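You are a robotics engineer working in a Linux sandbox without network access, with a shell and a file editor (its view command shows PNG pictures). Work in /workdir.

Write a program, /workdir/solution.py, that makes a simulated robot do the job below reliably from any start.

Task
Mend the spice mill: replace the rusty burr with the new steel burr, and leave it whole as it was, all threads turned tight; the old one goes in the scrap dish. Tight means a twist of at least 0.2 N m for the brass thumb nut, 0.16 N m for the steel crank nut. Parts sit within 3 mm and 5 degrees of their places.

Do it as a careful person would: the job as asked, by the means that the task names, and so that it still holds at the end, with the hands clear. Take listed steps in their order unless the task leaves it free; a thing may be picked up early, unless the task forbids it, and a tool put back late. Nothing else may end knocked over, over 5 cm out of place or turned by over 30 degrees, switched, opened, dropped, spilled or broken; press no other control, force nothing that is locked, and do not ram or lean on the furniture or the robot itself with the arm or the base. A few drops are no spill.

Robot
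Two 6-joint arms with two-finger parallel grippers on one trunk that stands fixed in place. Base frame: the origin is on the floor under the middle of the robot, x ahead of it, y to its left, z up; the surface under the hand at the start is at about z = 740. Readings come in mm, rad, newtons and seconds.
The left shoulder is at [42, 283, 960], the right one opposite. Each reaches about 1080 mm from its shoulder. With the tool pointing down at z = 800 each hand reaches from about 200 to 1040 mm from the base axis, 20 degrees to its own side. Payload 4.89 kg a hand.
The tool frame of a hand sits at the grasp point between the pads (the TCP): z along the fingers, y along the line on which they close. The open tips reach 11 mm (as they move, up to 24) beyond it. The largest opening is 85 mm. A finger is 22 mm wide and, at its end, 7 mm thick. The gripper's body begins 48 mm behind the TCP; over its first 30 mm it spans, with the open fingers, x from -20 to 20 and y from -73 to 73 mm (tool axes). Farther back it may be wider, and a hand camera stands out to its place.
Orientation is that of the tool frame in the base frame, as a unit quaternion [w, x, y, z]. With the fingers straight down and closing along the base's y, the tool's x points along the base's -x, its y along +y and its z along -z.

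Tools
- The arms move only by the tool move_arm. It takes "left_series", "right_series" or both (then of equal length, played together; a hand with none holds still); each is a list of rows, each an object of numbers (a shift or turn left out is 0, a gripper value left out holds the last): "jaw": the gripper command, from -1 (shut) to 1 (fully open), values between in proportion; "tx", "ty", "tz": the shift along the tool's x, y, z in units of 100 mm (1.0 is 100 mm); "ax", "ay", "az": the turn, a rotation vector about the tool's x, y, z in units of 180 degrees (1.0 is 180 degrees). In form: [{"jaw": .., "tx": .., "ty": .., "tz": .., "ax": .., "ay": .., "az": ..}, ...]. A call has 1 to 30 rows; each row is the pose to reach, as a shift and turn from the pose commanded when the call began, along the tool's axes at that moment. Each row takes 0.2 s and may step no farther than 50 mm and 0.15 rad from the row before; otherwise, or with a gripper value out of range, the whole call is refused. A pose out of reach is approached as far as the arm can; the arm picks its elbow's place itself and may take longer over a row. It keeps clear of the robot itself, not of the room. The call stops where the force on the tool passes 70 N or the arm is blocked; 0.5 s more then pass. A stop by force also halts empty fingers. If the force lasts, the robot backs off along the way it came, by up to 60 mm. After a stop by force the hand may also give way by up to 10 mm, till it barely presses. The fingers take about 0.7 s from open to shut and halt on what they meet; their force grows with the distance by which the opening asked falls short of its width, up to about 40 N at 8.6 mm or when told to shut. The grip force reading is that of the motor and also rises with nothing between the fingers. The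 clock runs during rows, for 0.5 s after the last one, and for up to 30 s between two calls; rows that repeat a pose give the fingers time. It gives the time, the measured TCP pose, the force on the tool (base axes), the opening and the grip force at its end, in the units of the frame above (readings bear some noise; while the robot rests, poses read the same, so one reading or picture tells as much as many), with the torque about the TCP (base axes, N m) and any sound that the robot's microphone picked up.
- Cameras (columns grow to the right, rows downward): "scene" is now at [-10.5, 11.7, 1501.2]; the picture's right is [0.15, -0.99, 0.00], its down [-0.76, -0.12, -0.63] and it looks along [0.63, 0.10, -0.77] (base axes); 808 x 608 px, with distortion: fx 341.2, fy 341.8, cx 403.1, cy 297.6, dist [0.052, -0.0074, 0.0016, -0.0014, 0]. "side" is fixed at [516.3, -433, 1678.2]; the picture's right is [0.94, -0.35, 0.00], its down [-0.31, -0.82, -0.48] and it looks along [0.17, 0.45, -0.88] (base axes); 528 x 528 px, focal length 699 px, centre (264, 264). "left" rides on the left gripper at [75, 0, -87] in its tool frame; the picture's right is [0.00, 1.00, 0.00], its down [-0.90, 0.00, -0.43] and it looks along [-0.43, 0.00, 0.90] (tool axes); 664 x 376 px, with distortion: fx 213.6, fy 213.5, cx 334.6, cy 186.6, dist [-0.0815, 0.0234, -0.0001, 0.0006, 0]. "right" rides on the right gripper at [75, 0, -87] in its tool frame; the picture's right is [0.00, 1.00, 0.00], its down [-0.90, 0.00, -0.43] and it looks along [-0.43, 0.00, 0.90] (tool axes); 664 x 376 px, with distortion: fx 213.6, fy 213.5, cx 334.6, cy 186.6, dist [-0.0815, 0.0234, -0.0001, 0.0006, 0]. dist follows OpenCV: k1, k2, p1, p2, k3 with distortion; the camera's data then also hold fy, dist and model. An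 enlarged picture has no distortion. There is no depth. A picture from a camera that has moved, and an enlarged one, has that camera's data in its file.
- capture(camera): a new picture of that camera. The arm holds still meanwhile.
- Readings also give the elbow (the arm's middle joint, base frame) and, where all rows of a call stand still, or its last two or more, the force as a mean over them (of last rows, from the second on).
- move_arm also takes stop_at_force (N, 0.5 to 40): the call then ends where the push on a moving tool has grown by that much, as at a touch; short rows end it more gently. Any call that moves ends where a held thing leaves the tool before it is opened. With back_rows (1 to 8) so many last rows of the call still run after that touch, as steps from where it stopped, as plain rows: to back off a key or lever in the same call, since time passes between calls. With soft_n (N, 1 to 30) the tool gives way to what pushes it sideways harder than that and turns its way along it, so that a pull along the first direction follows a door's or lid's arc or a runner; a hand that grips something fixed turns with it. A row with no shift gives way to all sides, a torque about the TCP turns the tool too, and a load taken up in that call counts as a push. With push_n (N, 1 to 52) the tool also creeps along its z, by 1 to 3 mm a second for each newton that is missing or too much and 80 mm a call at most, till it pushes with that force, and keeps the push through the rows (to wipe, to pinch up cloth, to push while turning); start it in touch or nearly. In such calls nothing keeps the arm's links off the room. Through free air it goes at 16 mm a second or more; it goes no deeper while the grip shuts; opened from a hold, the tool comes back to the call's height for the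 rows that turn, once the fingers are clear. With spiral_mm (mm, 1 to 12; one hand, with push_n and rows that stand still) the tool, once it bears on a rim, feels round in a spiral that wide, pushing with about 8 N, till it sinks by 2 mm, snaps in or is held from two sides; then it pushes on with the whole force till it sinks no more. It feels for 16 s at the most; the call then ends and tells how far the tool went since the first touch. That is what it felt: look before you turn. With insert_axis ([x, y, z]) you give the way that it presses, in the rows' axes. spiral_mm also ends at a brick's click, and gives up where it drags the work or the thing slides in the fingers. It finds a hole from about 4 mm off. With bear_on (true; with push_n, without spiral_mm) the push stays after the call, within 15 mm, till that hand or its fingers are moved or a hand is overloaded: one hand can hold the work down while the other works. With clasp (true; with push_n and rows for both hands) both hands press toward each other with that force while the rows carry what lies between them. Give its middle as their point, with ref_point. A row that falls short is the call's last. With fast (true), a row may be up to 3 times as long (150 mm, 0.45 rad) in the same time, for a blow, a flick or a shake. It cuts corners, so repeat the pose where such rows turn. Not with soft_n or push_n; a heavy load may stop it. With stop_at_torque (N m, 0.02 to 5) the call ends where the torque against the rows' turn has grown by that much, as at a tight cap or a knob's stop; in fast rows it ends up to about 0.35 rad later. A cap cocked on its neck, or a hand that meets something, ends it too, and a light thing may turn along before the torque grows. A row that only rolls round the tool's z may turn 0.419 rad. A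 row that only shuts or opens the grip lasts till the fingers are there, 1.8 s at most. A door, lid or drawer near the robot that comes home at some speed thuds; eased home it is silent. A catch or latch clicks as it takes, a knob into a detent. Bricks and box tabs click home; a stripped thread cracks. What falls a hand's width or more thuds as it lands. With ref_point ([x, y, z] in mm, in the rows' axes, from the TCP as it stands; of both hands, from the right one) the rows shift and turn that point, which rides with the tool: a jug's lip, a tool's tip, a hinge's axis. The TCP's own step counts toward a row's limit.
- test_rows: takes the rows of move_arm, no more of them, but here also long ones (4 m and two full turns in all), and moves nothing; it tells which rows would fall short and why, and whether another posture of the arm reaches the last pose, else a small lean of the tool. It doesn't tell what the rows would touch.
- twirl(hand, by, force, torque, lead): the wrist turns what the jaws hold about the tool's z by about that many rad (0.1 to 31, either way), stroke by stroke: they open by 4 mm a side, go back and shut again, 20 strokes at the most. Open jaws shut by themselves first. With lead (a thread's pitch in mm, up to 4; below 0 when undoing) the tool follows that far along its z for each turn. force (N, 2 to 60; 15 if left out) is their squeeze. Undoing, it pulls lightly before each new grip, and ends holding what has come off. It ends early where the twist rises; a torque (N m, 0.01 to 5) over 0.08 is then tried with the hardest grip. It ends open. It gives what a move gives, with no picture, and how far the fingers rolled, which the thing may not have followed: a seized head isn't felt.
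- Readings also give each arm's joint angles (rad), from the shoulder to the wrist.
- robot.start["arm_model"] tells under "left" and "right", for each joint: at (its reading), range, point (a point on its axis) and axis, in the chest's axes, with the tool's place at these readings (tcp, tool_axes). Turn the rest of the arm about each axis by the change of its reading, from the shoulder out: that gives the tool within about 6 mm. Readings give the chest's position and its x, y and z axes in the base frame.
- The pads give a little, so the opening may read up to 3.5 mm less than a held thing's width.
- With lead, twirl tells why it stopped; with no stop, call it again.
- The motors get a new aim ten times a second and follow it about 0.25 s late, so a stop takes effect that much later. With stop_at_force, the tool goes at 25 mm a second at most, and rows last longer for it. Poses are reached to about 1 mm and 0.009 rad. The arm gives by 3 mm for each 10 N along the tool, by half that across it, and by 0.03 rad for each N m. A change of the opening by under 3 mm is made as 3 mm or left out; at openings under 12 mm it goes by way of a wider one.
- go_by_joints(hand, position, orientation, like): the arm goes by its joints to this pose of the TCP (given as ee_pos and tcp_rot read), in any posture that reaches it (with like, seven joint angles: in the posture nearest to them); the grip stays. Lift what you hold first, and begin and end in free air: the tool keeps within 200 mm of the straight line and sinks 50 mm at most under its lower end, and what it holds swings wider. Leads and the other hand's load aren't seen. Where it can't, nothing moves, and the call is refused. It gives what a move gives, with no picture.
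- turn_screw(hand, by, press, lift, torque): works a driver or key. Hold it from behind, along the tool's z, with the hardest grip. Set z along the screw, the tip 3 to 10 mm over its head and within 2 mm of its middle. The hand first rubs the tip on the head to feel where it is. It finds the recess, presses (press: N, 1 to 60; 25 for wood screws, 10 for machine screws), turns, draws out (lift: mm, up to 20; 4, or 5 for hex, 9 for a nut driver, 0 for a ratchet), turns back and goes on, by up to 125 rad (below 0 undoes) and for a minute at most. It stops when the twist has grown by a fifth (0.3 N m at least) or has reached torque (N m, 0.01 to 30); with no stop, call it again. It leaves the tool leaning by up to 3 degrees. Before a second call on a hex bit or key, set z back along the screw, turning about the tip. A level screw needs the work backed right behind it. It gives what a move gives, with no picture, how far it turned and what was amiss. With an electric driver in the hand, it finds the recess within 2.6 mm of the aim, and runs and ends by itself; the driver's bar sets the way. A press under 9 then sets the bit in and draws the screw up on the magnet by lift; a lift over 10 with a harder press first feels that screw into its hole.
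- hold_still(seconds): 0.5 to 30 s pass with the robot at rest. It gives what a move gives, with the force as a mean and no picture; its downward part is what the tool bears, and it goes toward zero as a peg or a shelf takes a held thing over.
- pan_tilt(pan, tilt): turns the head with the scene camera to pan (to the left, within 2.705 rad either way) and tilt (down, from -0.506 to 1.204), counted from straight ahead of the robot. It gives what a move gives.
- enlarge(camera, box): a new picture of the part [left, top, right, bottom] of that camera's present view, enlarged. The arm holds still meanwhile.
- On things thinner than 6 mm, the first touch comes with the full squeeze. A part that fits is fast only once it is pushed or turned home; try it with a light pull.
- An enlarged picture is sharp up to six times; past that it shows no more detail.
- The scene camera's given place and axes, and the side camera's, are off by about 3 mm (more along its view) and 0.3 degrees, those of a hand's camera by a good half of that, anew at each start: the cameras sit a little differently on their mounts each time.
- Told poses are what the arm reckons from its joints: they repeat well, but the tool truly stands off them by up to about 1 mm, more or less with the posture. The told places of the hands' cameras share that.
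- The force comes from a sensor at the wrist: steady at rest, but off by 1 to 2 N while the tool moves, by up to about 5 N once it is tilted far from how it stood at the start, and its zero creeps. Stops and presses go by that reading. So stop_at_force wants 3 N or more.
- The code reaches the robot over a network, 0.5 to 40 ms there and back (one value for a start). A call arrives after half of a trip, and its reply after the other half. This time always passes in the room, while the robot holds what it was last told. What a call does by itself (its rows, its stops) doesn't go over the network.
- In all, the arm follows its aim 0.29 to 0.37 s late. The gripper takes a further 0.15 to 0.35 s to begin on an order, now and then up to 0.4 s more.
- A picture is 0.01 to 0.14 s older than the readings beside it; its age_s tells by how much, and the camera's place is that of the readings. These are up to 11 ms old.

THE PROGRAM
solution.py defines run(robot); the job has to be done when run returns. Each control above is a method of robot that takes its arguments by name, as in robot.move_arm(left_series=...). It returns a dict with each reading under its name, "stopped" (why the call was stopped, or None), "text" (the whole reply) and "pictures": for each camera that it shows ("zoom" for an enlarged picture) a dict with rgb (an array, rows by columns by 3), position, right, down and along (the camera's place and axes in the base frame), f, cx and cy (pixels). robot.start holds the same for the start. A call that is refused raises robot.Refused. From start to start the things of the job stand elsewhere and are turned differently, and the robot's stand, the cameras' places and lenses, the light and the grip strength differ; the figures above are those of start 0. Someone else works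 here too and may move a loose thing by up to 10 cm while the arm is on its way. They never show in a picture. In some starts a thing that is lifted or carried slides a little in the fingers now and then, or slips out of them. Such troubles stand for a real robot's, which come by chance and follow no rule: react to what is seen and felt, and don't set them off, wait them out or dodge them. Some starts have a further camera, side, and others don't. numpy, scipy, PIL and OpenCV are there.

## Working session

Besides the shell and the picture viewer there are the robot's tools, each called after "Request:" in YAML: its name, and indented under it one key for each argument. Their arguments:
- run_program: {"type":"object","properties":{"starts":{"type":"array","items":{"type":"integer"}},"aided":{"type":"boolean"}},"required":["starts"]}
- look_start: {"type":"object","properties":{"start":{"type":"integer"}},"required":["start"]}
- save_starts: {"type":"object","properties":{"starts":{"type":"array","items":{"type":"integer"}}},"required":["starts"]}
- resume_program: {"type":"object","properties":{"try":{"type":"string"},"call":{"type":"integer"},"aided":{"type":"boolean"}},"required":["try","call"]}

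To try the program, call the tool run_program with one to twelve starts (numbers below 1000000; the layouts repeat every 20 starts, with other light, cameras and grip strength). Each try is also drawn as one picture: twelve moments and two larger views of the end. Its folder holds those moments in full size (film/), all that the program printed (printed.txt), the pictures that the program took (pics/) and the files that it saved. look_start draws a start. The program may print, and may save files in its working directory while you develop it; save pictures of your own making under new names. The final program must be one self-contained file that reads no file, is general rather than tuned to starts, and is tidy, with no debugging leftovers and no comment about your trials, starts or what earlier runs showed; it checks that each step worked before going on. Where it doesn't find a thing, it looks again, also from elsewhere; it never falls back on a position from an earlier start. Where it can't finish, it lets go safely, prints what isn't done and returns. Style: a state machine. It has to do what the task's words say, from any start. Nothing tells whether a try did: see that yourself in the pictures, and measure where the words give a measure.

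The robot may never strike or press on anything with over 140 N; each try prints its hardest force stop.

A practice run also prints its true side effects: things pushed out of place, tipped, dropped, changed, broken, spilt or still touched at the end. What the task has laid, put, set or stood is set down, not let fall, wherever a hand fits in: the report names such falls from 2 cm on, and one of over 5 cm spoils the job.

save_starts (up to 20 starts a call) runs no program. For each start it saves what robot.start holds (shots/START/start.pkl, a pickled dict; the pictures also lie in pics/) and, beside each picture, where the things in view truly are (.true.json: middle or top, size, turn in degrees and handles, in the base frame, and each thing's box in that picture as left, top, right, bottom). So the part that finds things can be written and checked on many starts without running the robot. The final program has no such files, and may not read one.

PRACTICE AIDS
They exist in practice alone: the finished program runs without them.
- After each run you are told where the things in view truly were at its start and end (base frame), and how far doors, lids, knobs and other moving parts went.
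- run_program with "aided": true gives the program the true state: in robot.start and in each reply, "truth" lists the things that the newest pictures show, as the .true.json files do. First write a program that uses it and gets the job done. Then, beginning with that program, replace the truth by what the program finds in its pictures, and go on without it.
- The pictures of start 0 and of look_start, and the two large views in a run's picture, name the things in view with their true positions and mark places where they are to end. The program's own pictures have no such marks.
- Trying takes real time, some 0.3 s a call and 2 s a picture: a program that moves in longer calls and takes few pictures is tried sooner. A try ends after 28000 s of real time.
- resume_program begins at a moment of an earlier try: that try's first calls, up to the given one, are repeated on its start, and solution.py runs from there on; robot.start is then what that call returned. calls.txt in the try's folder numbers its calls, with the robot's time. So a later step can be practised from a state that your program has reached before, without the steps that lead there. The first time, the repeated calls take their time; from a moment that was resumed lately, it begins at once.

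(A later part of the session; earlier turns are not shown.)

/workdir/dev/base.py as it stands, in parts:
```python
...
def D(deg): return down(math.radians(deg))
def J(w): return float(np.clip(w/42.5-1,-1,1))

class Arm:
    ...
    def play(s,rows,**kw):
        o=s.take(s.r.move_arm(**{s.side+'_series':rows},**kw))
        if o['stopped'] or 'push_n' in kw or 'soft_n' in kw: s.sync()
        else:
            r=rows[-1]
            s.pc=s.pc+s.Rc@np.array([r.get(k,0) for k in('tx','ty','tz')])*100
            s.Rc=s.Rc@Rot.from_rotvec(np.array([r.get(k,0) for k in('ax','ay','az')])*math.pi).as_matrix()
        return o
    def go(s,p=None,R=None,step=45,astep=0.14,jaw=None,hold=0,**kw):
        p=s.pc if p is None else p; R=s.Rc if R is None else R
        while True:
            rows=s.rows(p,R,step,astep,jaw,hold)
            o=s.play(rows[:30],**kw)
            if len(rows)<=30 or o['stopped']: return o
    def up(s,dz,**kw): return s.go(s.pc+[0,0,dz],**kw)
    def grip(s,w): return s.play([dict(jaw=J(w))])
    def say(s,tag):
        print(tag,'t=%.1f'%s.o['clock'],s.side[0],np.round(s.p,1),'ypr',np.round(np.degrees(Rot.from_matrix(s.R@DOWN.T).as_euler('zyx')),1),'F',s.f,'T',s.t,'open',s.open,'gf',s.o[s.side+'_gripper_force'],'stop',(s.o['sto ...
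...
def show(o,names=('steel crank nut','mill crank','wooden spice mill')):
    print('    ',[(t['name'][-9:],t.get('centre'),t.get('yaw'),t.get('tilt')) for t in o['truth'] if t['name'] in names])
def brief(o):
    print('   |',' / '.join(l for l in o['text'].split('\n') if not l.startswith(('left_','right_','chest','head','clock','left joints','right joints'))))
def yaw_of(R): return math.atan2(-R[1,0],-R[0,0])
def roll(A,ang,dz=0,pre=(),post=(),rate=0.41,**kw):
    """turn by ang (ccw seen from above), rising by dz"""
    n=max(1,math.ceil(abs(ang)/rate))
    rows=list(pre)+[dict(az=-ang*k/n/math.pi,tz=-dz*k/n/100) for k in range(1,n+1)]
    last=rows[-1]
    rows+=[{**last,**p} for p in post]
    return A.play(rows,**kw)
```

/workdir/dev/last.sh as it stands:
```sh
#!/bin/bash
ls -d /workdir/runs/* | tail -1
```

Request:
resume_program:
  try: "008_start0"
  call: 39
  aided: true

```text
start 0: the program ran to its end; ended at 403 s after 78 calls; force stops 0; side effects: spice nut is still touched; picture: runs/009_start0/film.png
truly, at the start (base frame, mm): wooden spice mill middle [527.0, 77.0, 836.0], turned -109.0 degrees; steel burr middle [571.0, 326.0, 778.0], turned -26.0 degrees; copper hopper middle [527.0, 77.0, 873.0], turned -64.0 degrees; mill crank middle [492.0, 61.0, 925.0], turned -154.0 degrees; brass thumb nut middle [491.0, 151.0, 853.0], turned -109.0 degrees; brass thumb nut middle [562.0, 3.0, 853.0], turned -109.0 degrees; steel crank nut middle [527.0, 77.0, 927.0], turned -109.0 degrees; rusty burr middle [527.0, 77.0, 880.0], turned -154.0 degrees; spice scrap top [657.0, -152.0, 744.0], turned -90.0 degrees; spice mill drawer middle [504.0, 85.0, 774.0], slid to 0.0 (shut 0.0, open 70.0); spare part board middle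 [684.0, 320.0, 750.0], turned -94.0 degrees
truly, at the end (base frame, mm): wooden spice mill middle [526.0, 78.0, 836.0], turned -109.0 degrees; steel burr middle [571.0, 326.0, 778.0], turned -26.0 degrees; copper hopper middle [526.0, 78.0, 873.0], turned -64.0 degrees; mill crank middle [403.0, -121.0, 758.0], turned 180.0 degrees; brass thumb nut middle [490.0, 152.0, 864.0], turned 103.0 degrees; brass thumb nut middle [562.0, 5.0, 853.0], turned -109.0 degrees; steel crank nut middle [421.0, 230.0, 747.0], turned 15.0 degrees; rusty burr middle [527.0, 78.0, 880.0], turned -154.0 degrees; spice scrap top [657.0, -152.0, 744.0], turned -90.0 degrees; spice mill drawer middle [503.0, 86.0, 774.0], slid to 0.0 (shut 0.0, open 70.0); spare part board middle [684.0, 320.0, 750.0], turned -94.0 degrees; scrap dish middle [657.0, -152.0, 752.0], turned -90.0 degrees; spice mill leaflet middle [894.0, 5.0, 873.0], turned -71.0 degrees
truly, parts that move: spice mill drawer slides from 0 (shut) to 70 (open) mm: 0 at the start, 0 to 0 on the way, 0 at the end
8] T [-0.05  0.03  0.  ] open 25.7 gf 39.7 stop 
turn t=370.5 l [488.9 151.8 875.1] ypr [158.1  -0.2   0.1] F [0.  3.  1.2] T [ 0.23  0.03 -0.01] open 25.7 gf 39.9 stop 
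pull t=371.4 l [488.9 151.8 875.1] ypr [158.3  -0.2   0.1] F [ 0.8  3.4 -1.3] T [ 0.18  0.03 -0.01] open 25.7 gf 39.7 stop 
     [('pice mill', [526.0, 78.0, 836.0], -109.0, 0), ('thumb nut', [490.0, 152.0, 857.0], 32.0, 0), ('thumb nut', [562.0, 5.0, 853.0], -109.0, 0)]
back t=376.4 l [489.6 151.4 875.2] ypr [-105.7   -0.6   -0.2] F [-0.4 -0.4  0.1] T [ 0.07 -0.05  0.  ] open 35.5 gf 0.1 stop 
grip t=377.7 l [489.1 151.6 875.5] ypr [-105.7   -0.6   -0.2] F [-0.4  0.1 -0.1] T [ 0.   -0.03  0.02] open 25.4 gf 39.9 stop 
turn t=380.7 l [489.  151.8 876.1] ypr [158.3  -0.4   0.2] F [-0.4  2.7  0.5] T [ 0.26  0.07 -0.02] open 25.4 gf 39.4 stop 
pull t=381.5 l [489.  151.8 876.1] ypr [158.4  -0.4   0.2] F [ 0.6  2.6 -2.3] T [ 0.23  0.06 -0.01] open 25.4 gf 39.8 stop 
     [('pice mill', [526.0, 78.0, 836.0], -109.0, 0), ('thumb nut', [490.0, 152.0, 858.0], -65.0, 0), ('thumb nut', [562.0, 5.0, 853.0], -109.0, 0)]
back t=386.6 l [489.5 151.2 875.8] ypr [-105.7   -0.3   -0. ] F [ 0.1 -0.4  1. ] T [0.06 0.   0.  ] open 36.3 gf 0.0 stop 
grip t=388.0 l [489.1 151.2 876. ] ypr [-105.7   -0.4    0. ] F [-1.1  0.4  0.2] T [ 0.    0.03 -0.02] open 25.7 gf 39.9 stop 
turn t=391.0 l [488.9 151.8 876.8] ypr [158.2  -0.5   0.3] F [-0.5  3.3  0.3] T [ 0.16  0.03 -0.02] open 25.7 gf 39.8 stop 
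pull t=391.9 l [488.9 151.8 876.8] ypr [158.2  -0.5   0.3] F [ 0.1  3.  -2.3] T [ 0.22 -0.01 -0.02] open 25.4 gf 39.9 stop 
     [('pice mill', [526.0, 78.0, 836.0], -109.0, 0), ('thumb nut', [490.0, 152.0, 859.0], -160.0, 0), ('thumb nut', [562.0, 5.0, 853.0], -109.0, 0)]
back t=396.9 l [489.5 151.6 876.8] ypr [-105.8   -0.3   -0.2] F [0.8 0.3 0.5] T [-0.04  0.11  0.  ] open 36.3 gf 0.0 stop 
grip t=398.4 l [489.4 151.8 876.8] ypr [-105.8   -0.3   -0.2] F [0.  0.4 0.6] T [-0.04  0.12  0.  ] open 26.1 gf 40.0 stop 
turn t=401.4 l [489.5 151.7 877.1] ypr [157.9  -0.6   0. ] F [ 0.3 -0.2  0.5] T [0.06 0.05 0.01] open 26.1 gf 40.1 stop 
pull t=402.2 l [489.3 151.6 879.2] ypr [157.7  -0.6   0. ] F [ 0.1 -0.8  0.2] T [0.13 0.   0.01] open 26.1 gf 39.8 stop 
     [('pice mill', [526.0, 78.0, 836.0], -109.0, 0), ('thumb nut', [490.0, 152.0, 861.0], 103.0, 1), ('thumb nut', [562.0, 5.0, 853.0], -109.0, 0)]
pull2 t=403.5 l [489.2 151.7 881.6] ypr [157.7  -0.6   0. ] F [ 0.3 -0.4 -0.4] T [0.06 0.02 0.  ] open 26.1 gf 39.3 stop
```

```bash
cd /workdir; R=$(dev/last.sh); head -c 5000 $R/printed.txt
```

```text
set crank t=300.6 l [ 440.7 -121.1  763.3] ypr [-0.1  0.3 -0.1] F [ 0.1 -0.3  0.4] T [ 0.03 -0.04  0.  ] open 30.8 gf 38.3 stop stopped in row 8 (left hand): the force on the tool changed by as much as was asked; the c
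     [('pice mill', [527.0, 77.0, 836.0], -109.0, 0), ('ill crank', [403.0, -121.0, 758.0], 180.0, 1), ('crank nut', [421.0, 230.0, 747.0], 15.0, 0)]
     [('pice mill', [527.0, 77.0, 836.0], -109.0, 0), ('ill crank', [403.0, -121.0, 758.0], 180.0, 0), ('crank nut', [421.0, 230.0, 747.0], 15.0, 0)]
at nut t=307.8 l [489.5 151.7 871.5] ypr [26.1 -0.5 -0.1] F [-0.3  0.   0.6] T [ 0.02 -0.05  0.01] open 35.9 gf 0.1 stop 
     [('pice mill', [527.0, 77.0, 836.0], -109.0, 0), ('thumb nut', [491.0, 151.0, 853.0], -109.0, 0), ('thumb nut', [562.0, 3.0, 853.0], -109.0, 0)]
back t=309.6 l [489.5 151.  871.4] ypr [-105.8   -0.4   -0.1] F [ 0.  -0.3  0.2] T [0.05 0.01 0.01] open 35.9 gf 0.0 stop 
grip t=310.8 l [490.3 150.8 871.4] ypr [-105.7   -0.7   -0.2] F [ 2.7 -1.3  1.1] T [ 0.02 -0.01  0.  ] open 26.1 gf 40.4 stop 
brk t=311.7 l [490.3 150.8 871.4] ypr [-102.5   -0.6   -0.2] F [ 3.7 -2.5  2.2] T [ 0.    0.07 -0.06] open 26.1 gf 39.8 stop 
brk t=312.5 l [490.4 150.8 871.4] ypr [-99.1  -0.6  -0.2] F [ 4.1 -2.9  2.6] T [ 0.03  0.07 -0.03] open 26.1 gf 39.3 stop 
brk t=313.3 l [490.4 150.8 871.4] ypr [-95.4  -0.6  -0.1] F [ 4.6 -2.5  1.4] T [-0.03  0.12 -0.03] open 26.1 gf 39.8 stop 
brk t=314.1 l [490.5 150.8 871.4] ypr [-92.3  -0.6  -0.3] F [ 3.8 -3.   2. ] T [ 0.03  0.03 -0.03] open 26.1 gf 39.3 stop 
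brk t=314.9 l [490.5 150.8 871.4] ypr [-88.5  -0.7  -0.2] F [ 3.4 -2.7  2.2] T [-0.01 -0.01 -0.02] open 26.1 gf 39.5 stop 
turn t=317.8 l [489.6 151.7 872.3] ypr [158.   -0.8   0.1] F [1.9 2.8 2. ] T [ 0.22 -0.02 -0.01] open 26.1 gf 39.1 stop 
pull t=318.6 l [489.6 151.7 872.3] ypr [158.   -0.8   0.1] F [ 0.7 -0.4 -3.2] T [ 0.19 -0.06 -0.01] open 26.1 gf 40.2 stop 
     [('pice mill', [527.0, 78.0, 836.0], -109.0, 0), ('thumb nut', [491.0, 151.0, 854.0], 154.0, 0), ('thumb nut', [562.0, 4.0, 853.0], -109.0, 0)]
back t=324.1 l [489.7 151.4 871.6] ypr [-105.8   -0.6   -0.1] F [0.  0.3 0.2] T [-0.04 -0.01  0.01] open 35.5 gf 0.1 stop 
grip t=325.5 l [490.  151.2 871.9] ypr [-105.7   -1.    -0.1] F [ 1.6 -0.3  0.5] T [-0.03 -0.04  0.02] open 25.7 gf 39.9 stop 
turn t=328.5 l [490.  151.7 872.5] ypr [157.7  -0.6   0.2] F [ 4.3 -0.8  0.1] T [ 0.15 -0.17 -0.03] open 25.4 gf 39.9 stop 
pull t=329.3 l [490.  151.7 872.5] ypr [157.7  -0.6   0.2] F [ 4.8 -1.  -2.5] T [ 0.15 -0.22  0.03] open 25.4 gf 39.5 stop 
     [('pice mill', [526.0, 78.0, 836.0], -109.0, 0), ('thumb nut', [491.0, 152.0, 854.0], 55.0, 0), ('thumb nut', [562.0, 4.0, 853.0], -109.0, 0)]
back t=334.9 l [489.4 151.4 872.5] ypr [-105.8   -0.5   -0.1] F [ 0.1 -0.3  0.3] T [ 0.04  0.   -0.01] open 36.3 gf 0.0 stop 
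grip t=336.1 l [489.8 151.3 872.8] ypr [-105.8   -0.6   -0.1] F [ 1.9 -0.7  0.5] T [ 0.03 -0.03 -0.01] open 25.4 gf 40.5 stop 
turn t=339.1 l [489.4 151.7 873.7] ypr [157.9  -0.5   0.4] F [-0.3  2.9  3.5] T [0.26 0.06 0.  ] open 25.4 gf 39.6 stop 
pull t=339.9 l [489.4 151.8 873.7] ypr [158.   -0.6   0.2] F [ 0.6 -0.7 -2.2] T [ 0.25 -0.02  0.04] open 25.4 gf 40.1 stop 
     [('pice mill', [526.0, 78.0, 836.0], -109.0, 0), ('thumb nut', [490.0, 152.0, 855.0], -40.0, 0), ('thumb nut', [562.0, 4.0, 853.0], -109.0, 0)]
back t=345.0 l [489.2 151.2 872.9] ypr [-106.    -0.5   -0.2] F [ 0.2 -0.3  0.6] T [0.06 0.03 0.02] open 36.3 gf 0.1 stop 
grip t=346.4 l [489.3 151.  873. ] ypr [-105.4   -0.5   -0.3] F [ 1.1 -0.3  0.4] T [0.01 0.01 0.01] open 25.7 gf 39.6 stop 
turn t=349.4 l [489.1 151.9 873.7] ypr [157.9  -0.3   0.2] F [0.  2.9 1. ] T [ 0.2   0.04 -0.02] open 25.7 gf 39.7 stop 
pull t=350.2 l [489.1 151.9 873.7] ypr [157.9  -0.3   0.2] F [ 0.7  3.  -1.5] T [ 0.25 -0.01 -0.01] open 25.7 gf 40.0 stop 
     [('pice mill', [526.0, 78.0, 836.0], -109.0, 0), ('thumb nut', [490.0, 152.0, 856.0], -136.0, 0), ('thumb nut', [562.0, 4.0, 853.0], -109.0, 0)]
back t=355.8 l [489.3 151.4 873.9] ypr [-105.8   -0.3    0. ] F [0.  0.1 0.4] T [ 0.01 -0.02  0.01] open 35.5 gf 0.0 stop 
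grip t=357.0 l [489.4 151.4 874. ] ypr [-105.8   -0.3    0. ] F [ 0.8 -0.1  0.7] T [0.03 0.02 0.  ] open 26.1 gf 40.0 stop 
turn t=360.0 l [489.1 151.9 874.6] ypr [157.7  -0.6   0.2] F [-0.4 -0.2  0.9] T [ 0.09  0.   -0.03] open 26.1 gf 39.7 stop 
pull t=360.8 l [489.1 151.9 874.6] ypr [157.6  -0.6   0.2] F [ 0.1 -0.4 -2.6] T [ 0.04 -0.05  0.01] open 26.1 gf 40.0 stop 
     [('pice mill', [526.0, 78.0, 836.0], -109.0, 0), ('thumb nut', [490.0, 152.0, 857.0], 128.0, 0), ('thumb nut', [562.0, 4.0, 853.0], -109.0, 0)]
back t=366.0 l [489.1 151.5 874.5] ypr [-105.8   -0.6   -0.2] F [0.1 0.5 0.5] T [-0.08  0.01  0.  ] open 35.9 gf 0.2 stop 
grip t=367.4 l [489.1 151.4 874.7] ypr [-105.8   -0.6   -0.2] F [0.5 0.5 0.8] T [-0.05  0.03  0.  ] open 25.7 gf 39.7 stop 
turn t=370.5 l [488.9 151.8 875.1] ypr [158.1  -0.2   0.1] F [0.  3.  1.2] T [ 0.23  0.03 -0.01] open 25.7 gf 39.9 stop 
```

```bash
cd /workdir; tail -2 runs/009_start0/calls.txt; cat dev/base.py > solution.py; cat >> solution.py <<'E'
def run(robot):
    L=Arm(robot,'left'); Rr=Arm(robot,'right')
    z=lambda: robot.capture(camera='left')
    N=('brass thumb nut','wooden spice mill')
    p0=L.p.copy()
    L.up(8)
    L.go([p0[0]+2,p0[1]+1.5,884])
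    L.up(-10,step=1,stop_at_force=3); L.say('touch'); show(z(),N)
    L.play([dict()]*3,push_n=6,spiral_mm=4); L.say('spiral'); brief(L.o); show(z(),N)
    roll(L,-4.6,push_n=3,stop_at_torque=0.1); L.say('first'); brief(L.o)
    L.up(2); L.say('pull'); show(z(),N); L.up(-2)
    for i in range(12):
        roll(L,4.6,pre=[dict(jaw=J(35))]); L.say('back')
        roll(L,-4.6,dz=-0.73,pre=[dict(jaw=J(22))],stop_at_torque=0.08); L.say('turn')
        if L.o['stopped']: brief(L.o); break
    show(z(),N)
    L.grip(35); roll(L,2.3-0*(yaw_of(L.R))); L.grip(0); L.say('regrip')
    for i in range(12):
        roll(L,-0.03,post=[{},{}]); L.say('t'); brief(L.o)
    show(z(),N)
E
```

```text
116 402.2 s enlarge
117 403.5 s move_arm
```

Request:
resume_program:
  try: "009_start0"
  call: 117
  aided: true

```text
start 0: the program ran to its end; ended at 497 s after 43 calls; force stops 0; side effects: spice nut is still touched; picture: runs/010_start0/film.png
truly, at the start (base frame, mm): wooden spice mill middle [527.0, 77.0, 836.0], turned -109.0 degrees; steel burr middle [571.0, 326.0, 778.0], turned -26.0 degrees; copper hopper middle [527.0, 77.0, 873.0], turned -64.0 degrees; mill crank middle [492.0, 61.0, 925.0], turned -154.0 degrees; brass thumb nut middle [491.0, 151.0, 853.0], turned -109.0 degrees; brass thumb nut middle [562.0, 3.0, 853.0], turned -109.0 degrees; steel crank nut middle [527.0, 77.0, 927.0], turned -109.0 degrees; rusty burr middle [527.0, 77.0, 880.0], turned -154.0 degrees; spice scrap top [657.0, -152.0, 744.0], turned -90.0 degrees; spice mill drawer middle [504.0, 85.0, 774.0], slid to 0.0 (shut 0.0, open 70.0); spare part board middle [684.0, 320.0, 750.0], turned -94.0 degrees
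truly, at the end (base frame, mm): wooden spice mill middle [526.0, 79.0, 836.0], turned -109.0 degrees; steel burr middle [571.0, 326.0, 778.0], turned -26.0 degrees; copper hopper middle [526.0, 79.0, 873.0], turned -64.0 degrees; mill crank middle [403.0, -121.0, 758.0], turned 180.0 degrees; brass thumb nut middle [490.0, 152.0, 853.0], turned 93.0 degrees; brass thumb nut middle [562.0, 5.0, 853.0], turned -109.0 degrees; steel crank nut middle [421.0, 230.0, 747.0], turned 15.0 degrees; rusty burr middle [526.0, 78.0, 880.0], turned -154.0 degrees; spice scrap top [657.0, -152.0, 744.0], turned -90.0 degrees; spice mill drawer middle [503.0, 86.0, 774.0], slid to 0.0 (shut 0.0, open 70.0); spare part board middle [684.0, 320.0, 750.0], turned -94.0 degrees; scrap dish middle [657.0, -152.0, 752.0], turned -90.0 degrees; spice mill leaflet middle [894.0, 5.0, 873.0], turned -71.0 degrees
truly, parts that move: spice mill drawer slides from 0 (shut) to 70 (open) mm: 0 at the start, 0 to 0 on the way, 0 at the end
op 
turn t=473.2 l [489.1 151.9 869.3] ypr [-106.1   -0.4   -0.4] F [-0.4  0.3  0. ] T [-0.02  0.04  0.04] open 25.7 gf 17.4 stop 
back t=476.8 l [488.9 151.7 870.2] ypr [157.7  -0.4  -0.2] F [ 0.3 -0.2  0.6] T [0.02 0.05 0.01] open 34.7 gf 0.0 stop 
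turn t=478.8 l [489.2 152.5 869.6] ypr [99.2 -0.5 -0.1] F [ 0.5 -0.4  0.1] T [0.1  0.03 0.02] open 25.4 gf 17.4 stop stopped in row 6 (left hand): the torque grew by the amount asked; the commanded pose is n
   | stopped in row 6 (left hand): the torque grew by the amount asked; the commanded pose is now the measured one
     [('pice mill', [526.0, 78.0, 836.0], -109.0, 0), ('thumb nut', [490.0, 152.0, 853.0], 113.0, 0), ('thumb nut', [562.0, 5.0, 853.0], -109.0, 0)]
regrip t=482.5 l [488.7 152.5 869.7] ypr [159.   -0.2  -0.3] F [-3.  -4.1  1. ] T [-0.05 -0.04  0.01] open 25.4 gf 39.4 stop 
t t=483.7 l [488.7 152.5 869.7] ypr [157.5  -0.2  -0.3] F [-1.9 -3.9  0.8] T [0.08 0.01 0.03] open 25.4 gf 39.7 stop 
   | 
t t=484.9 l [488.8 152.6 869.7] ypr [155.8  -0.2  -0.2] F [-1.6 -4.1  0.9] T [0.09 0.03 0.04] open 25.4 gf 39.7 stop 
   | 
t t=486.2 l [488.8 152.6 869.7] ypr [154.1  -0.2  -0.2] F [-1.7 -4.   1.1] T [0.08 0.01 0.03] open 25.4 gf 39.7 stop 
   | 
t t=487.4 l [488.8 152.6 869.7] ypr [152.3  -0.1  -0.1] F [-1.8 -3.9  0.4] T [0.05 0.02 0.04] open 25.4 gf 39.6 stop 
   | 
t t=488.6 l [488.8 152.6 869.7] ypr [150.7  -0.1  -0.1] F [-1.9 -3.4  0.5] T [ 0.01 -0.08  0.03] open 25.4 gf 39.6 stop 
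   | 
t t=489.8 l [488.8 152.7 869.7] ypr [149.   -0.2  -0.2] F [-1.9 -4.2  0.6] T [0.05 0.01 0.04] open 25.4 gf 39.4 stop 
   | 
t t=491.0 l [488.8 152.7 869.6] ypr [147.   -0.2  -0.3] F [-1.5 -3.6  0.2] T [0.02 0.05 0.02] open 25.4 gf 40.3 stop 
   | 
t t=492.3 l [488.8 152.7 869.6] ypr [145.6  -0.2  -0.2] F [-1.7 -3.9  0.5] T [0.03 0.03 0.07] open 25.4 gf 39.9 stop 
   | 
t t=493.5 l [488.9 152.7 869.6] ypr [143.9  -0.3  -0.2] F [-2.4 -3.3  0.4] T [ 0.01 -0.08  0.07] open 25.4 gf 39.9 stop 
   | 
t t=494.7 l [488.9 152.7 869.6] ypr [141.9  -0.2  -0.1] F [-2.1 -4.   0.8] T [ 0.09 -0.04  0.11] open 25.4 gf 39.7 stop 
   | 
t t=495.9 l [488.9 152.7 869.6] ypr [140.5  -0.2  -0.2] F [-2.  -3.5  0.9] T [ 0.   -0.06  0.12] open 25.4 gf 39.6 stop 
   | 
t t=497.1 l [488.9 152.8 869.6] ypr [138.5  -0.1  -0.3] F [-3.7 -3.9  1.5] T [-0.01 -0.07  0.09] open 25.4 gf 39.8 stop 
   | 
     [('pice mill', [526.0, 79.0, 836.0], -109.0, 0), ('thumb nut', [490.0, 152.0, 853.0], 93.0, 0), ('thumb nut', [562.0, 5.0, 853.0], -109.0, 0)]
```

```bash
cd /workdir; R=$(dev/last.sh); cut -c1-260 $R/printed.txt | grep -v '^back' | grep -v '^   | $'
```

```text
touch t=406.2 l [491.5 153.3 883.7] ypr [157.7  -0.5  -0.2] F [ 0.7 -0.2  0.5] T [0.03 0.06 0.02] open 26.1 gf 40.3 stop stopped in row 3 (left hand): the force on the tool changed by as much as was asked; the c
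     [('pice mill', [526.0, 78.0, 836.0], -109.0, 0), ('thumb nut', [492.0, 153.0, 866.0], 103.0, 1), ('thumb nut', [562.0, 5.0, 853.0], -109.0, 0)]
spiral t=411.9 l [488.8 152.2 876.5] ypr [157.6  -0.4  -0.3] F [ 0.7 -0.3  0.4] T [0.01 0.08 0.01] open 26.1 gf 39.4 stop stopped in row 3 (left hand): it sank and bears again, or is held from two sides; the comm
   | the left tool went since the first touch: [-2.7, -0.8, -7.0] / stopped in row 3 (left hand): it sank and bears again, or is held from two sides; the commanded pose is now the measured one
     [('pice mill', [526.0, 78.0, 836.0], -109.0, 0), ('thumb nut', [490.0, 152.0, 859.0], 103.0, 0), ('thumb nut', [562.0, 5.0, 853.0], -109.0, 0)]
first t=416.1 l [489.  151.8 875.6] ypr [-106.    -0.2   -0.4] F [ 0.7 -2.5  3.2] T [-0.06  0.05  0.03] open 25.7 gf 40.1 stop 
pull t=416.9 l [489.  151.9 875.7] ypr [-106.    -0.    -0.4] F [ 2.4 -3.1 -1.8] T [-0.1   0.1   0.03] open 25.7 gf 40.0 stop 
     [('pice mill', [526.0, 78.0, 836.0], -109.0, 0), ('thumb nut', [490.0, 152.0, 858.0], -159.0, 0), ('thumb nut', [562.0, 5.0, 853.0], -109.0, 0)]
turn t=425.3 l [489.2 151.9 873.8] ypr [-105.8   -0.2   -0.6] F [ 1.6 -3.6  0.3] T [0.05 0.09 0.04] open 25.4 gf 18.7 stop 
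turn t=432.5 l [489.1 151.9 873.1] ypr [-106.1   -0.3   -0.4] F [ 1.2 -2.7  0.5] T [-0.07  0.19  0.04] open 25.4 gf 17.4 stop 
turn t=440.1 l [489.  151.6 872.4] ypr [-106.2   -0.2   -0.4] F [ 2.1 -3.3 -0.2] T [-0.04 -0.01  0.04] open 25.7 gf 17.9 stop 
turn t=449.1 l [489.2 152.  871.6] ypr [-106.3   -0.4   -0.4] F [ 1.2 -2.5 -0.1] T [-0.19  0.    0.06] open 26.1 gf 18.3 stop 
turn t=456.8 l [489.3 152.2 871.3] ypr [-105.7   -0.2   -0.4] F [ 0.1 -0.1  0.4] T [0.02 0.13 0.01] open 25.7 gf 18.0 stop 
turn t=465.6 l [489.1 152.  870.5] ypr [-105.7   -0.1   -0.2] F [ 0.6 -0.2  0.4] T [0.03 0.21 0.02] open 25.4 gf 19.3 stop 
turn t=473.2 l [489.1 151.9 869.3] ypr [-106.1   -0.4   -0.4] F [-0.4  0.3  0. ] T [-0.02  0.04  0.04] open 25.7 gf 17.4 stop 
turn t=478.8 l [489.2 152.5 869.6] ypr [99.2 -0.5 -0.1] F [ 0.5 -0.4  0.1] T [0.1  0.03 0.02] open 25.4 gf 17.4 stop stopped in row 6 (left hand): the torque grew by the amount asked; the commanded pose is n
   | stopped in row 6 (left hand): the torque grew by the amount asked; the commanded pose is now the measured one
     [('pice mill', [526.0, 78.0, 836.0], -109.0, 0), ('thumb nut', [490.0, 152.0, 853.0], 113.0, 0), ('thumb nut', [562.0, 5.0, 853.0], -109.0, 0)]
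regrip t=482.5 l [488.7 152.5 869.7] ypr [159.   -0.2  -0.3] F [-3.  -4.1  1. ] T [-0.05 -0.04  0.01] open 25.4 gf 39.4 stop 
t t=483.7 l [488.7 152.5 869.7] ypr [157.5  -0.2  -0.3] F [-1.9 -3.9  0.8] T [0.08 0.01 0.03] open 25.4 gf 39.7 stop 
t t=484.9 l [488.8 152.6 869.7] ypr [155.8  -0.2  -0.2] F [-1.6 -4.1  0.9] T [0.09 0.03 0.04] open 25.4 gf 39.7 stop 
t t=486.2 l [488.8 152.6 869.7] ypr [154.1  -0.2  -0.2] F [-1.7 -4.   1.1] T [0.08 0.01 0.03] open 25.4 gf 39.7 stop 
t t=487.4 l [488.8 152.6 869.7] ypr [152.3  -0.1  -0.1] F [-1.8 -3.9  0.4] T [0.05 0.02 0.04] open 25.4 gf 39.6 stop 
t t=488.6 l [488.8 152.6 869.7] ypr [150.7  -0.1  -0.1] F [-1.9 -3.4  0.5] T [ 0.01 -0.08  0.03] open 25.4 gf 39.6 stop 
t t=489.8 l [488.8 152.7 869.7] ypr [149.   -0.2  -0.2] F [-1.9 -4.2  0.6] T [0.05 0.01 0.04] open 25.4 gf 39.4 stop 
t t=491.0 l [488.8 152.7 869.6] ypr [147.   -0.2  -0.3] F [-1.5 -3.6  0.2] T [0.02 0.05 0.02] open 25.4 gf 40.3 stop 
t t=492.3 l [488.8 152.7 869.6] ypr [145.6  -0.2  -0.2] F [-1.7 -3.9  0.5] T [0.03 0.03 0.07] open 25.4 gf 39.9 stop 
t t=493.5 l [488.9 152.7 869.6] ypr [143.9  -0.3  -0.2] F [-2.4 -3.3  0.4] T [ 0.01 -0.08  0.07] open 25.4 gf 39.9 stop 
t t=494.7 l [488.9 152.7 869.6] ypr [141.9  -0.2  -0.1] F [-2.1 -4.   0.8] T [ 0.09 -0.04  0.11] open 25.4 gf 39.7 stop 
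t t=495.9 l [488.9 152.7 869.6] ypr [140.5  -0.2  -0.2] F [-2.  -3.5  0.9] T [ 0.   -0.06  0.12] open 25.4 gf 39.6 stop 
t t=497.1 l [488.9 152.8 869.6] ypr [138.5  -0.1  -0.3] F [-3.7 -3.9  1.5] T [-0.01 -0.07  0.09] open 25.4 gf 39.8 stop 
     [('pice mill', [526.0, 79.0, 836.0], -109.0, 0), ('thumb nut', [490.0, 152.0, 853.0], 93.0, 0), ('thumb nut', [562.0, 5.0, 853.0], -109.0, 0)]
```

```bash
cd /workdir; tail -2 runs/010_start0/calls.txt; cat dev/base.py > solution.py; cat >> solution.py <<'E'
def run(robot):
    L=Arm(robot,'left'); Rr=Arm(robot,'right')
    z=lambda: robot.capture(camera='left')
    N=('brass thumb nut','wooden spice mill')
    for i in range(24):
        roll(L,-0.06,post=[{},{},{}]); L.say('t'); 
        if 'sound' in L.o['text'] or 'crack' in L.o['text']: brief(L.o)
        if i%3==2: show(z(),N)
E
```

```text
159 497.1 s move_arm
160 497.2 s capture
```

Request:
resume_program:
  try: "010_start0"
  call: 159
  aided: true

```text
start 0: the program ran to its end; ended at 532 s after 32 calls; force stops 0; side effects: spice nut is still touched; picture: runs/011_start0/film.png
truly, at the start (base frame, mm): wooden spice mill middle [527.0, 77.0, 836.0], turned -109.0 degrees; steel burr middle [571.0, 326.0, 778.0], turned -26.0 degrees; copper hopper middle [527.0, 77.0, 873.0], turned -64.0 degrees; mill crank middle [492.0, 61.0, 925.0], turned -154.0 degrees; brass thumb nut middle [491.0, 151.0, 853.0], turned -109.0 degrees; brass thumb nut middle [562.0, 3.0, 853.0], turned -109.0 degrees; steel crank nut middle [527.0, 77.0, 927.0], turned -109.0 degrees; rusty burr middle [527.0, 77.0, 880.0], turned -154.0 degrees; spice scrap top [657.0, -152.0, 744.0], turned -90.0 degrees; spice mill drawer middle [504.0, 85.0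, 774.0], slid to 0.0 (shut 0.0, open 70.0); spare part board middle [684.0, 320.0, 750.0], turned -94.0 degrees
truly, at the end (base frame, mm): wooden spice mill middle [525.0, 79.0, 836.0], turned -109.0 degrees; steel burr middle [571.0, 326.0, 778.0], turned -26.0 degrees; copper hopper middle [525.0, 79.0, 873.0], turned -64.0 degrees; mill crank middle [403.0, -121.0, 758.0], turned 180.0 degrees; brass thumb nut middle [489.0, 153.0, 853.0], turned 68.0 degrees; brass thumb nut middle [561.0, 5.0, 853.0], turned -109.0 degrees; steel crank nut middle [421.0, 230.0, 747.0], turned 15.0 degrees; rusty burr middle [526.0, 79.0, 880.0], turned -154.0 degrees; spice scrap top [657.0, -152.0, 744.0], turned -90.0 degrees; spice mill drawer middle [502.0, 87.0, 774.0], slid to 0.0 (shut 0.0, open 70.0); spare part board middle [684.0, 320.0, 750.0], turned -94.0 degrees; scrap dish middle [657.0, -152.0, 752.0], turned -90.0 degrees; spice mill leaflet middle [894.0, 5.0, 873.0], turned -71.0 degrees
truly, parts that move: spice mill drawer slides from 0 (shut) to 70 (open) mm: 0 at the start, 0 to 0 on the way, 0 at the end
 t=512.3 l [489.9 153.9 868.9] ypr [104.5  -0.5  -0.4] F [ 2.2  1.1 -2.1] T [-0.06 -0.18  0.24] open 25.7 gf 39.7 stop 
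t t=513.7 l [489.9 154.1 868.9] ypr [101.1  -0.5  -0.4] F [ 2.5 -0.8 -4.9] T [ 0.12 -0.06  0.28] open 26.1 gf 40.2 stop 
t t=515.1 l [490.1 154.2 868.9] ypr [97.5 -0.4 -0.5] F [-0.4 -0.4 -1.7] T [ 0.11 -0.2   0.16] open 26.1 gf 39.5 stop 
     [('pice mill', [526.0, 79.0, 836.0], -109.0, 0), ('thumb nut', [490.0, 153.0, 853.0], 69.0, 0), ('thumb nut', [561.0, 5.0, 853.0], -109.0, 0)]
t t=516.6 l [489.8 154.5 868.9] ypr [94.  -0.4 -0.4] F [1.5 1.6 0.2] T [-0.01  0.26  0.07] open 25.7 gf 39.1 stop 
t t=518.0 l [489.7 153.7 868.9] ypr [90.3 -0.3 -0.5] F [ 0.9 -1.1 -2.6] T [-0.01  0.21  0.02] open 25.7 gf 39.8 stop 
t t=519.4 l [489.8 153.8 868.9] ypr [86.7 -0.2 -0.4] F [-0.3 -0.2 -0.8] T [0.13 0.15 0.07] open 25.4 gf 39.7 stop 
     [('pice mill', [526.0, 79.0, 837.0], -109.0, 0), ('thumb nut', [490.0, 153.0, 853.0], 69.0, 0), ('thumb nut', [561.0, 5.0, 853.0], -109.0, 0)]
t t=520.9 l [489.8 153.8 869. ] ypr [83.8 -0.3 -0.3] F [ 0.1 -0.1 -0.4] T [-0.05  0.29  0.17] open 25.0 gf 40.2 stop 
t t=522.3 l [490.2 154.  869.1] ypr [80.5 -0.3 -0.3] F [ 3.1 -0.6 -5.1] T [ 0.17 -0.1   0.32] open 25.4 gf 39.7 stop 
t t=523.7 l [490.1 154.1 869.1] ypr [76.9 -0.4 -0.3] F [ 4.9 -0.3 -4.1] T [ 0.13 -0.03  0.42] open 25.7 gf 39.7 stop 
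     [('pice mill', [526.0, 79.0, 836.0], -109.0, 0), ('thumb nut', [490.0, 153.0, 853.0], 68.0, 0), ('thumb nut', [561.0, 5.0, 853.0], -109.0, 0)]
t t=525.2 l [490.2 154.2 868.9] ypr [73.7 -0.2 -0.3] F [-0.8  1.   0.6] T [0.05 0.13 0.3 ] open 25.7 gf 39.7 stop 
t t=526.6 l [490.3 154.4 868.9] ypr [70.  -0.4 -0.3] F [ 3.6  0.9 -1.7] T [0.13 0.2  0.34] open 26.1 gf 39.3 stop 
t t=528.0 l [489.8 154.1 868.9] ypr [66.8 -0.3 -0.3] F [ 1.3 -0.1 -0.4] T [-0.01  0.01  0.22] open 26.1 gf 40.2 stop 
     [('pice mill', [525.0, 79.0, 836.0], -109.0, 0), ('thumb nut', [489.0, 153.0, 853.0], 68.0, 0), ('thumb nut', [561.0, 5.0, 853.0], -109.0, 0)]
t t=529.5 l [489.9 154.2 868.9] ypr [63.  -0.1 -0.2] F [ 0.8  1.5 -1.1] T [-0.01  0.23  0.14] open 25.7 gf 40.0 stop 
t t=530.9 l [490.  154.2 868.9] ypr [59.7 -0.1 -0.2] F [ 1.1  0.2 -1.9] T [0.06 0.28 0.08] open 25.7 gf 40.0 stop 
t t=532.5 l [490.1 154.4 868.9] ypr [55.8 -0.5 -0.1] F [-0.3  1.6 -0.1] T [-0.02  0.22  0.03] open 25.4 gf 40.0 stop 
     [('pice mill', [525.0, 79.0, 837.0], -109.0, 0), ('thumb nut', [489.0, 153.0, 853.0], 68.0, 0), ('thumb nut', [561.0, 5.0, 853.0], -109.0, 0)]
```

```bash
cd /workdir; R=$(dev/last.sh); cut -c1-200 $R/printed.txt | head -22
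```

```text
t t=498.6 l [488.8 152.9 869.5] ypr [135.   -0.1  -0.3] F [-3.  -3.1  1.6] T [ 0.06 -0.08  0.11] open 25.4 gf 40.1 stop 
t t=500.0 l [488.9 153.  869.5] ypr [131.8  -0.1  -0.3] F [-2.1 -3.1  0.2] T [-0.2   0.01  0.12] open 25.4 gf 39.7 stop 
t t=501.4 l [488.9 153.  869.4] ypr [128.4  -0.3  -0.1] F [-3.9  0.   1.5] T [ 0.13 -0.05  0.2 ] open 25.4 gf 39.3 stop 
     [('pice mill', [526.0, 79.0, 836.0], -109.0, 0), ('thumb nut', [490.0, 152.0, 853.0], 84.0, 0), ('thumb nut', [562.0, 5.0, 853.0], -109.0, 0)]
t t=502.9 l [489.  153.  869.4] ypr [125.3  -0.2  -0.1] F [-3.3 -1.2  0.7] T [-0.08 -0.01  0.21] open 25.4 gf 40.3 stop 
t t=505.1 l [488.9 153.1 869.3] ypr [121.4  -0.3  -0.2] F [1.  0.3 0.3] T [0.02 0.13 0.27] open 25.4 gf 39.5 stop 
t t=506.5 l [489.  153.1 869.3] ypr [118.4  -0.5  -0.1] F [ 0.7 -0.5 -2.1] T [ 0.2  -0.18  0.23] open 25.4 gf 40.1 stop 
     [('pice mill', [526.0, 79.0, 836.0], -109.0, 0), ('thumb nut', [490.0, 152.0, 853.0], 75.0, 0), ('thumb nut', [562.0, 5.0, 853.0], -109.0, 0)]
t t=508.0 l [489.7 153.4 869.3] ypr [114.9  -0.7  -0.4] F [ 3.  -0.4 -3.8] T [0.04 0.1  0.38] open 25.4 gf 39.8 stop 
t t=509.4 l [490.1 153.6 869.2] ypr [111.8  -0.6  -0.3] F [ 3.1  0.4 -2.6] T [ 0.05 -0.16  0.47] open 25.4 gf 39.1 stop 
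t t=510.8 l [489.8 153.9 869.1] ypr [108.1  -0.7  -0.2] F [ 2.5  1.6 -0.3] T [-0.06  0.14  0.26] open 25.7 gf 39.9 stop 
     [('pice mill', [526.0, 79.0, 837.0], -109.0, 0), ('thumb nut', [490.0, 153.0, 853.0], 70.0, 0), ('thumb nut', [561.0, 5.0, 853.0], -109.0, 0)]
t t=512.3 l [489.9 153.9 868.9] ypr [104.5  -0.5  -0.4] F [ 2.2  1.1 -2.1] T [-0.06 -0.18  0.24] open 25.7 gf 39.7 stop 
t t=513.7 l [489.9 154.1 868.9] ypr [101.1  -0.5  -0.4] F [ 2.5 -0.8 -4.9] T [ 0.12 -0.06  0.28] open 26.1 gf 40.2 stop 
t t=515.1 l [490.1 154.2 868.9] ypr [97.5 -0.4 -0.5] F [-0.4 -0.4 -1.7] T [ 0.11 -0.2   0.16] open 26.1 gf 39.5 stop 
     [('pice mill', [526.0, 79.0, 836.0], -109.0, 0), ('thumb nut', [490.0, 153.0, 853.0], 69.0, 0), ('thumb nut', [561.0, 5.0, 853.0], -109.0, 0)]
t t=516.6 l [489.8 154.5 868.9] ypr [94.  -0.4 -0.4] F [1.5 1.6 0.2] T [-0.01  0.26  0.07] open 25.7 gf 39.1 stop 
t t=518.0 l [489.7 153.7 868.9] ypr [90.3 -0.3 -0.5] F [ 0.9 -1.1 -2.6] T [-0.01  0.21  0.02] open 25.7 gf 39.8 stop 
t t=519.4 l [489.8 153.8 868.9] ypr [86.7 -0.2 -0.4] F [-0.3 -0.2 -0.8] T [0.13 0.15 0.07] open 25.4 gf 39.7 stop 
     [('pice mill', [526.0, 79.0, 837.0], -109.0, 0), ('thumb nut', [490.0, 153.0, 853.0], 69.0, 0), ('thumb nut', [561.0, 5.0, 853.0], -109.0, 0)]
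t t=520.9 l [489.8 153.8 869. ] ypr [83.8 -0.3 -0.3] F [ 0.1 -0.1 -0.4] T [-0.05  0.29  0.17] open 25.0 gf 40.2 stop 
t t=522.3 l [490.2 154.  869.1] ypr [80.5 -0.3 -0.3] F [ 3.1 -0.6 -5.1] T [ 0.17 -0.1   0.32] open 25.4 gf 39.7 stop 
```

```bash
cd /workdir; ls runs/006_start0/film; python3 - <<'E'
from PIL import Image
im=Image.open('runs/006_start0/film.png'); print(im.size)
im.resize((im.width*3//4,im.height*3//4)).save('view/m.png')
E
```

```text
00_258s.png
01_258s.png
02_276s.png
03_276s.png
04_276s.png
05_291s.png
06_291s.png
07_307s.png
08_307s.png
09_307s.png
10_310s.png
11_310s.png
(1280, 1000)
```

View /workdir/view/m.png

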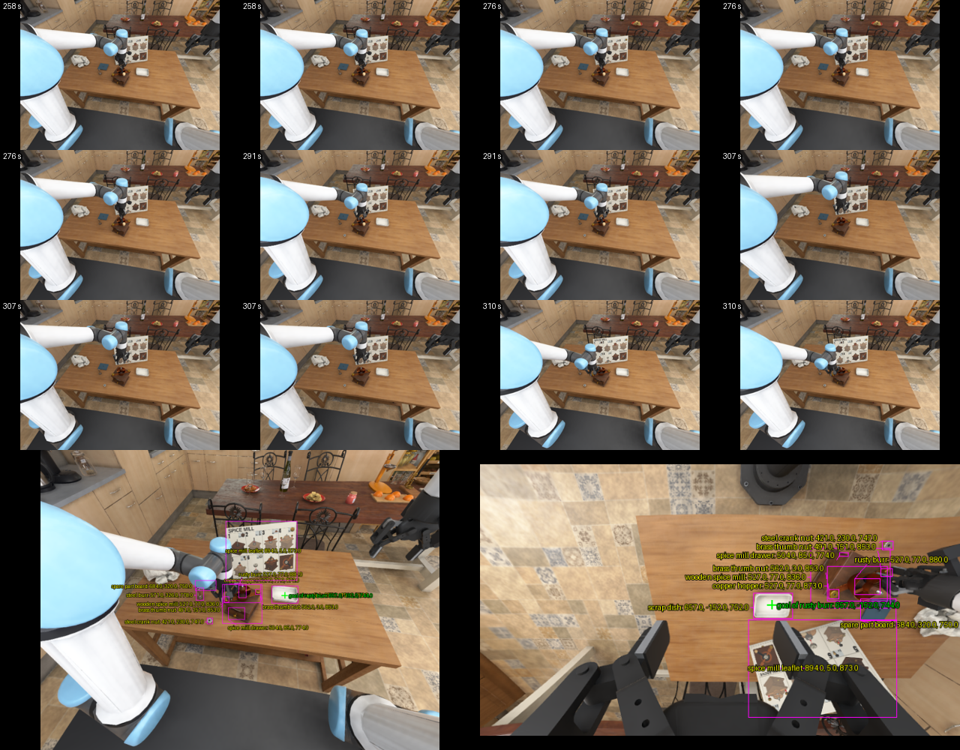

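```bash
cd /workdir; cat >> dev/base.py <<'E'
def unscrew(L,span,w):
    for i in range(16):
        roll(L,span,dz=span/6.283,pre=[dict(jaw=-1)])
        z0=L.p[2]
        if i>=5:
            L.up(2)
            if L.p[2]-z0>1.2:
                L.up(3,step=1,stop_at_force=4)
                if not L.o['stopped']: L.say('off %d'%i); return True
            L.go([*L.pc[:2],z0])
        roll(L,-span,pre=[dict(jaw=J(w+9))])
def setdown(L,z,w):
    L.go([*L.pc[:2],z+8]); L.up(-20,step=3,stop_at_force=4); L.say('set'); L.grip(w); L.up(50)
def orbit(L,c,h,yaws,box=[234,130,434,243]):
    for y in yaws:
        L.go([c[0],c[1],h],D(y)); L.r.enlarge(camera='left',box=box)
E
cat dev/base.py > solution.py; cat >> solution.py <<'E'
def run(robot):
    L=Arm(robot,'left'); Rr=Arm(robot,'right')
    z=lambda: robot.enlarge(camera='left',box=[184,120,484,290])
    N=('brass thumb nut','wooden spice mill','copper hopper','rusty burr','steel burr')
    L.up(20); L.go([440,280,900],D(60)); L.go(R=D(0)); setdown(L,770,40); show(z(),N)
    L.go([440,280,1000]); L.go([562,5,1000],D(-64+180-135),jaw=36); L.go([562,5,871]); z()
    # camera stays outward: yaw from -19 to 251 is out of joint range, so test passing over the spindle slowly
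    L.go(R=D(-64),astep=0.05,stop_at_force=4); L.say('over'); robot.enlarge(camera='scene',box=[360,230,480,340])
    L.go(R=D(-110),astep=0.05,stop_at_force=4); L.say('over')
    if L.o['stopped']: return
    L.go(R=D(-165))
    unscrew(L,5.0,26); show(z(),N)
    L.up(15); L.go([600,-60,895],D(0)); L.go([520,-130,880]); setdown(L,770,45); show(z(),N)
    L.go([520,-130,1000]); L.go([526,79,1000],D(26)); robot.enlarge(camera='left',box=[214,100,454,236])
    L.go([526,79,915]); z(); L.grip(0); L.say('hopper'); z()
    L.up(20,step=4,stop_at_force=12); L.say('lift'); show(z(),N)
    L.up(78,step=4,stop_at_force=8); L.say('lift'); show(z(),N); robot.enlarge(camera='scene',box=[340,200,480,340])
E
```

```text
(no output)
```

Request:
resume_program:
  try: "009_start0"
  call: 117
  aided: true

```text
start 0: the program ran to its end; ended at 519 s after 58 calls; force stops 0; side effects: spice hopper is still touched; picture: runs/012_start0/film.png
truly, at the start (base frame, mm): wooden spice mill middle [527.0, 77.0, 836.0], turned -109.0 degrees; steel burr middle [571.0, 326.0, 778.0], turned -26.0 degrees; copper hopper middle [527.0, 77.0, 873.0], turned -64.0 degrees; mill crank middle [492.0, 61.0, 925.0], turned -154.0 degrees; brass thumb nut middle [491.0, 151.0, 853.0], turned -109.0 degrees; brass thumb nut middle [562.0, 3.0, 853.0], turned -109.0 degrees; steel crank nut middle [527.0, 77.0, 927.0], turned -109.0 degrees; rusty burr middle [527.0, 77.0, 880.0], turned -154.0 degrees; spice scrap top [657.0, -152.0, 744.0], turned -90.0 degrees; spice mill drawer middle [504.0, 85.0, 774.0], slid to 0.0 (shut 0.0, open 70.0); spare part board middle [684.0, 320.0, 750.0], turned -94.0 degrees
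truly, at the end (base frame, mm): wooden spice mill middle [525.0, 78.0, 836.0], turned -109.0 degrees; steel burr middle [571.0, 326.0, 778.0], turned -26.0 degrees; copper hopper middle [525.0, 79.0, 971.0], turned -64.0 degrees; mill crank middle [403.0, -121.0, 758.0], turned 180.0 degrees; brass thumb nut middle [440.0, 280.0, 748.0], turned -49.0 degrees; brass thumb nut middle [518.0, -130.0, 748.0], turned -102.0 degrees; steel crank nut middle [421.0, 230.0, 747.0], turned 15.0 degrees; rusty burr middle [526.0, 78.0, 880.0], turned -154.0 degrees; spice scrap top [657.0, -152.0, 744.0], turned -90.0 degrees; spice mill drawer middle [503.0, 86.0, 774.0], slid to 0.0 (shut 0.0, open 70.0); scrap dish middle [657.0, -152.0, 752.0], turned -90.0 degrees; spare part board middle [684.0, 320.0, 750.0], turned -94.0 degrees; spice mill leaflet middle [894.0, 5.0, 873.0], turned -71.0 degrees
truly, parts that move: spice mill drawer slides from 0 (shut) to 70 (open) mm: 0 at the start, 0 to 0 on the way, 0 at the end
topped in row 7 (left hand): the force on the tool changed by as much as was asked; the c
     [('pice mill', [526.0, 78.0, 836.0], -109.0, 0), ('teel burr', [571.0, 326.0, 778.0], -26.0, 0), ('er hopper', [526.0, 78.0, 873.0], -64.0, 0), ('thumb nut', [440.0, 280.0, 748.0], -49.0, 0), ('thumb nut', [562.0, 5.0, 853.0], -109.0, 0), ('usty burr', [526.0, 78.0, 880.0], -154.0, 0)]
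over t=425.8 l [560.9   4.8 871.6] ypr [-64.1   0.1  -0.2] F [-0.2 -0.2  0.4] T [ 0.03 -0.03  0.02] open 36.3 gf 0.1 stop 
over t=429.8 l [560.8   4.6 871.6] ypr [-110.     0.1    0.1] F [ 0.  -0.3  0.4] T [ 0.04 -0.01  0.02] open 36.3 gf 0.1 stop 
off 7 t=495.5 l [560.7   4.7 883.1] ypr [121.3  -0.1  -0.3] F [ 0.2 -0.1  0.2] T [0.03 0.   0.  ] open 25.4 gf 40.0 stop 
     [('pice mill', [525.0, 78.0, 836.0], -109.0, 0), ('teel burr', [571.0, 326.0, 778.0], -26.0, 0), ('er hopper', [526.0, 78.0, 873.0], -64.0, 0), ('thumb nut', [440.0, 280.0, 748.0], -49.0, 0), ('thumb nut', [561.0, 5.0, 864.0], 20.0, 1), ('usty burr', [526.0, 78.0, 880.0], -154.0, 0)]
set t=504.6 l [ 518.4 -130.5  767.2] ypr [ 0.  0. -0.] F [0.5 0.3 1.1] T [-0.04  0.08  0.02] open 25.4 gf 39.7 stop stopped in row 6 (left hand): the force on the tool changed by as much as was asked; the c
     [('pice mill', [525.0, 78.0, 836.0], -109.0, 0), ('teel burr', [571.0, 326.0, 778.0], -26.0, 0), ('er hopper', [526.0, 78.0, 873.0], -64.0, 0), ('thumb nut', [440.0, 280.0, 748.0], -49.0, 0), ('thumb nut', [518.0, -130.0, 748.0], -102.0, 0), ('usty burr', [526.0, 78.0, 880.0], -154.0, 0)]
hopper t=512.6 l [526.3  79.1 914.9] ypr [25.9  0.1 -0. ] F [ 1.4 -1.4  0.9] T [-0.2  -0.07  0.02] open 30.0 gf 40.3 stop 
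lift t=514.3 l [526.5  79.3 934.2] ypr [25.9  0.1 -0. ] F [-0.1  0.1 -2.1] T [ 0.01 -0.02  0.01] open 30.0 gf 39.9 stop 
     [('pice mill', [525.0, 78.0, 836.0], -109.0, 0), ('teel burr', [571.0, 326.0, 778.0], -26.0, 0), ('er hopper', [525.0, 79.0, 893.0], -64.0, 0), ('thumb nut', [440.0, 280.0, 748.0], -49.0, 0), ('thumb nut', [518.0, -130.0, 748.0], -102.0, 0), ('usty burr', [526.0, 78.0, 880.0], -154.0, 0)]
lift t=519.0 l [ 526.5   79.3 1012.9] ypr [25.9  0.1 -0. ] F [ 0.3 -0.2 -1.9] T [0.04 0.03 0.02] open 30.0 gf 39.8 stop 
     [('pice mill', [525.0, 78.0, 836.0], -109.0, 0), ('teel burr', [571.0, 326.0, 778.0], -26.0, 0), ('er hopper', [525.0, 79.0, 972.0], -64.0, 0), ('thumb nut', [440.0, 280.0, 748.0], -49.0, 0), ('thumb nut', [518.0, -130.0, 748.0], -102.0, 0), ('usty burr', [526.0, 78.0, 880.0], -154.0, 0)]
```

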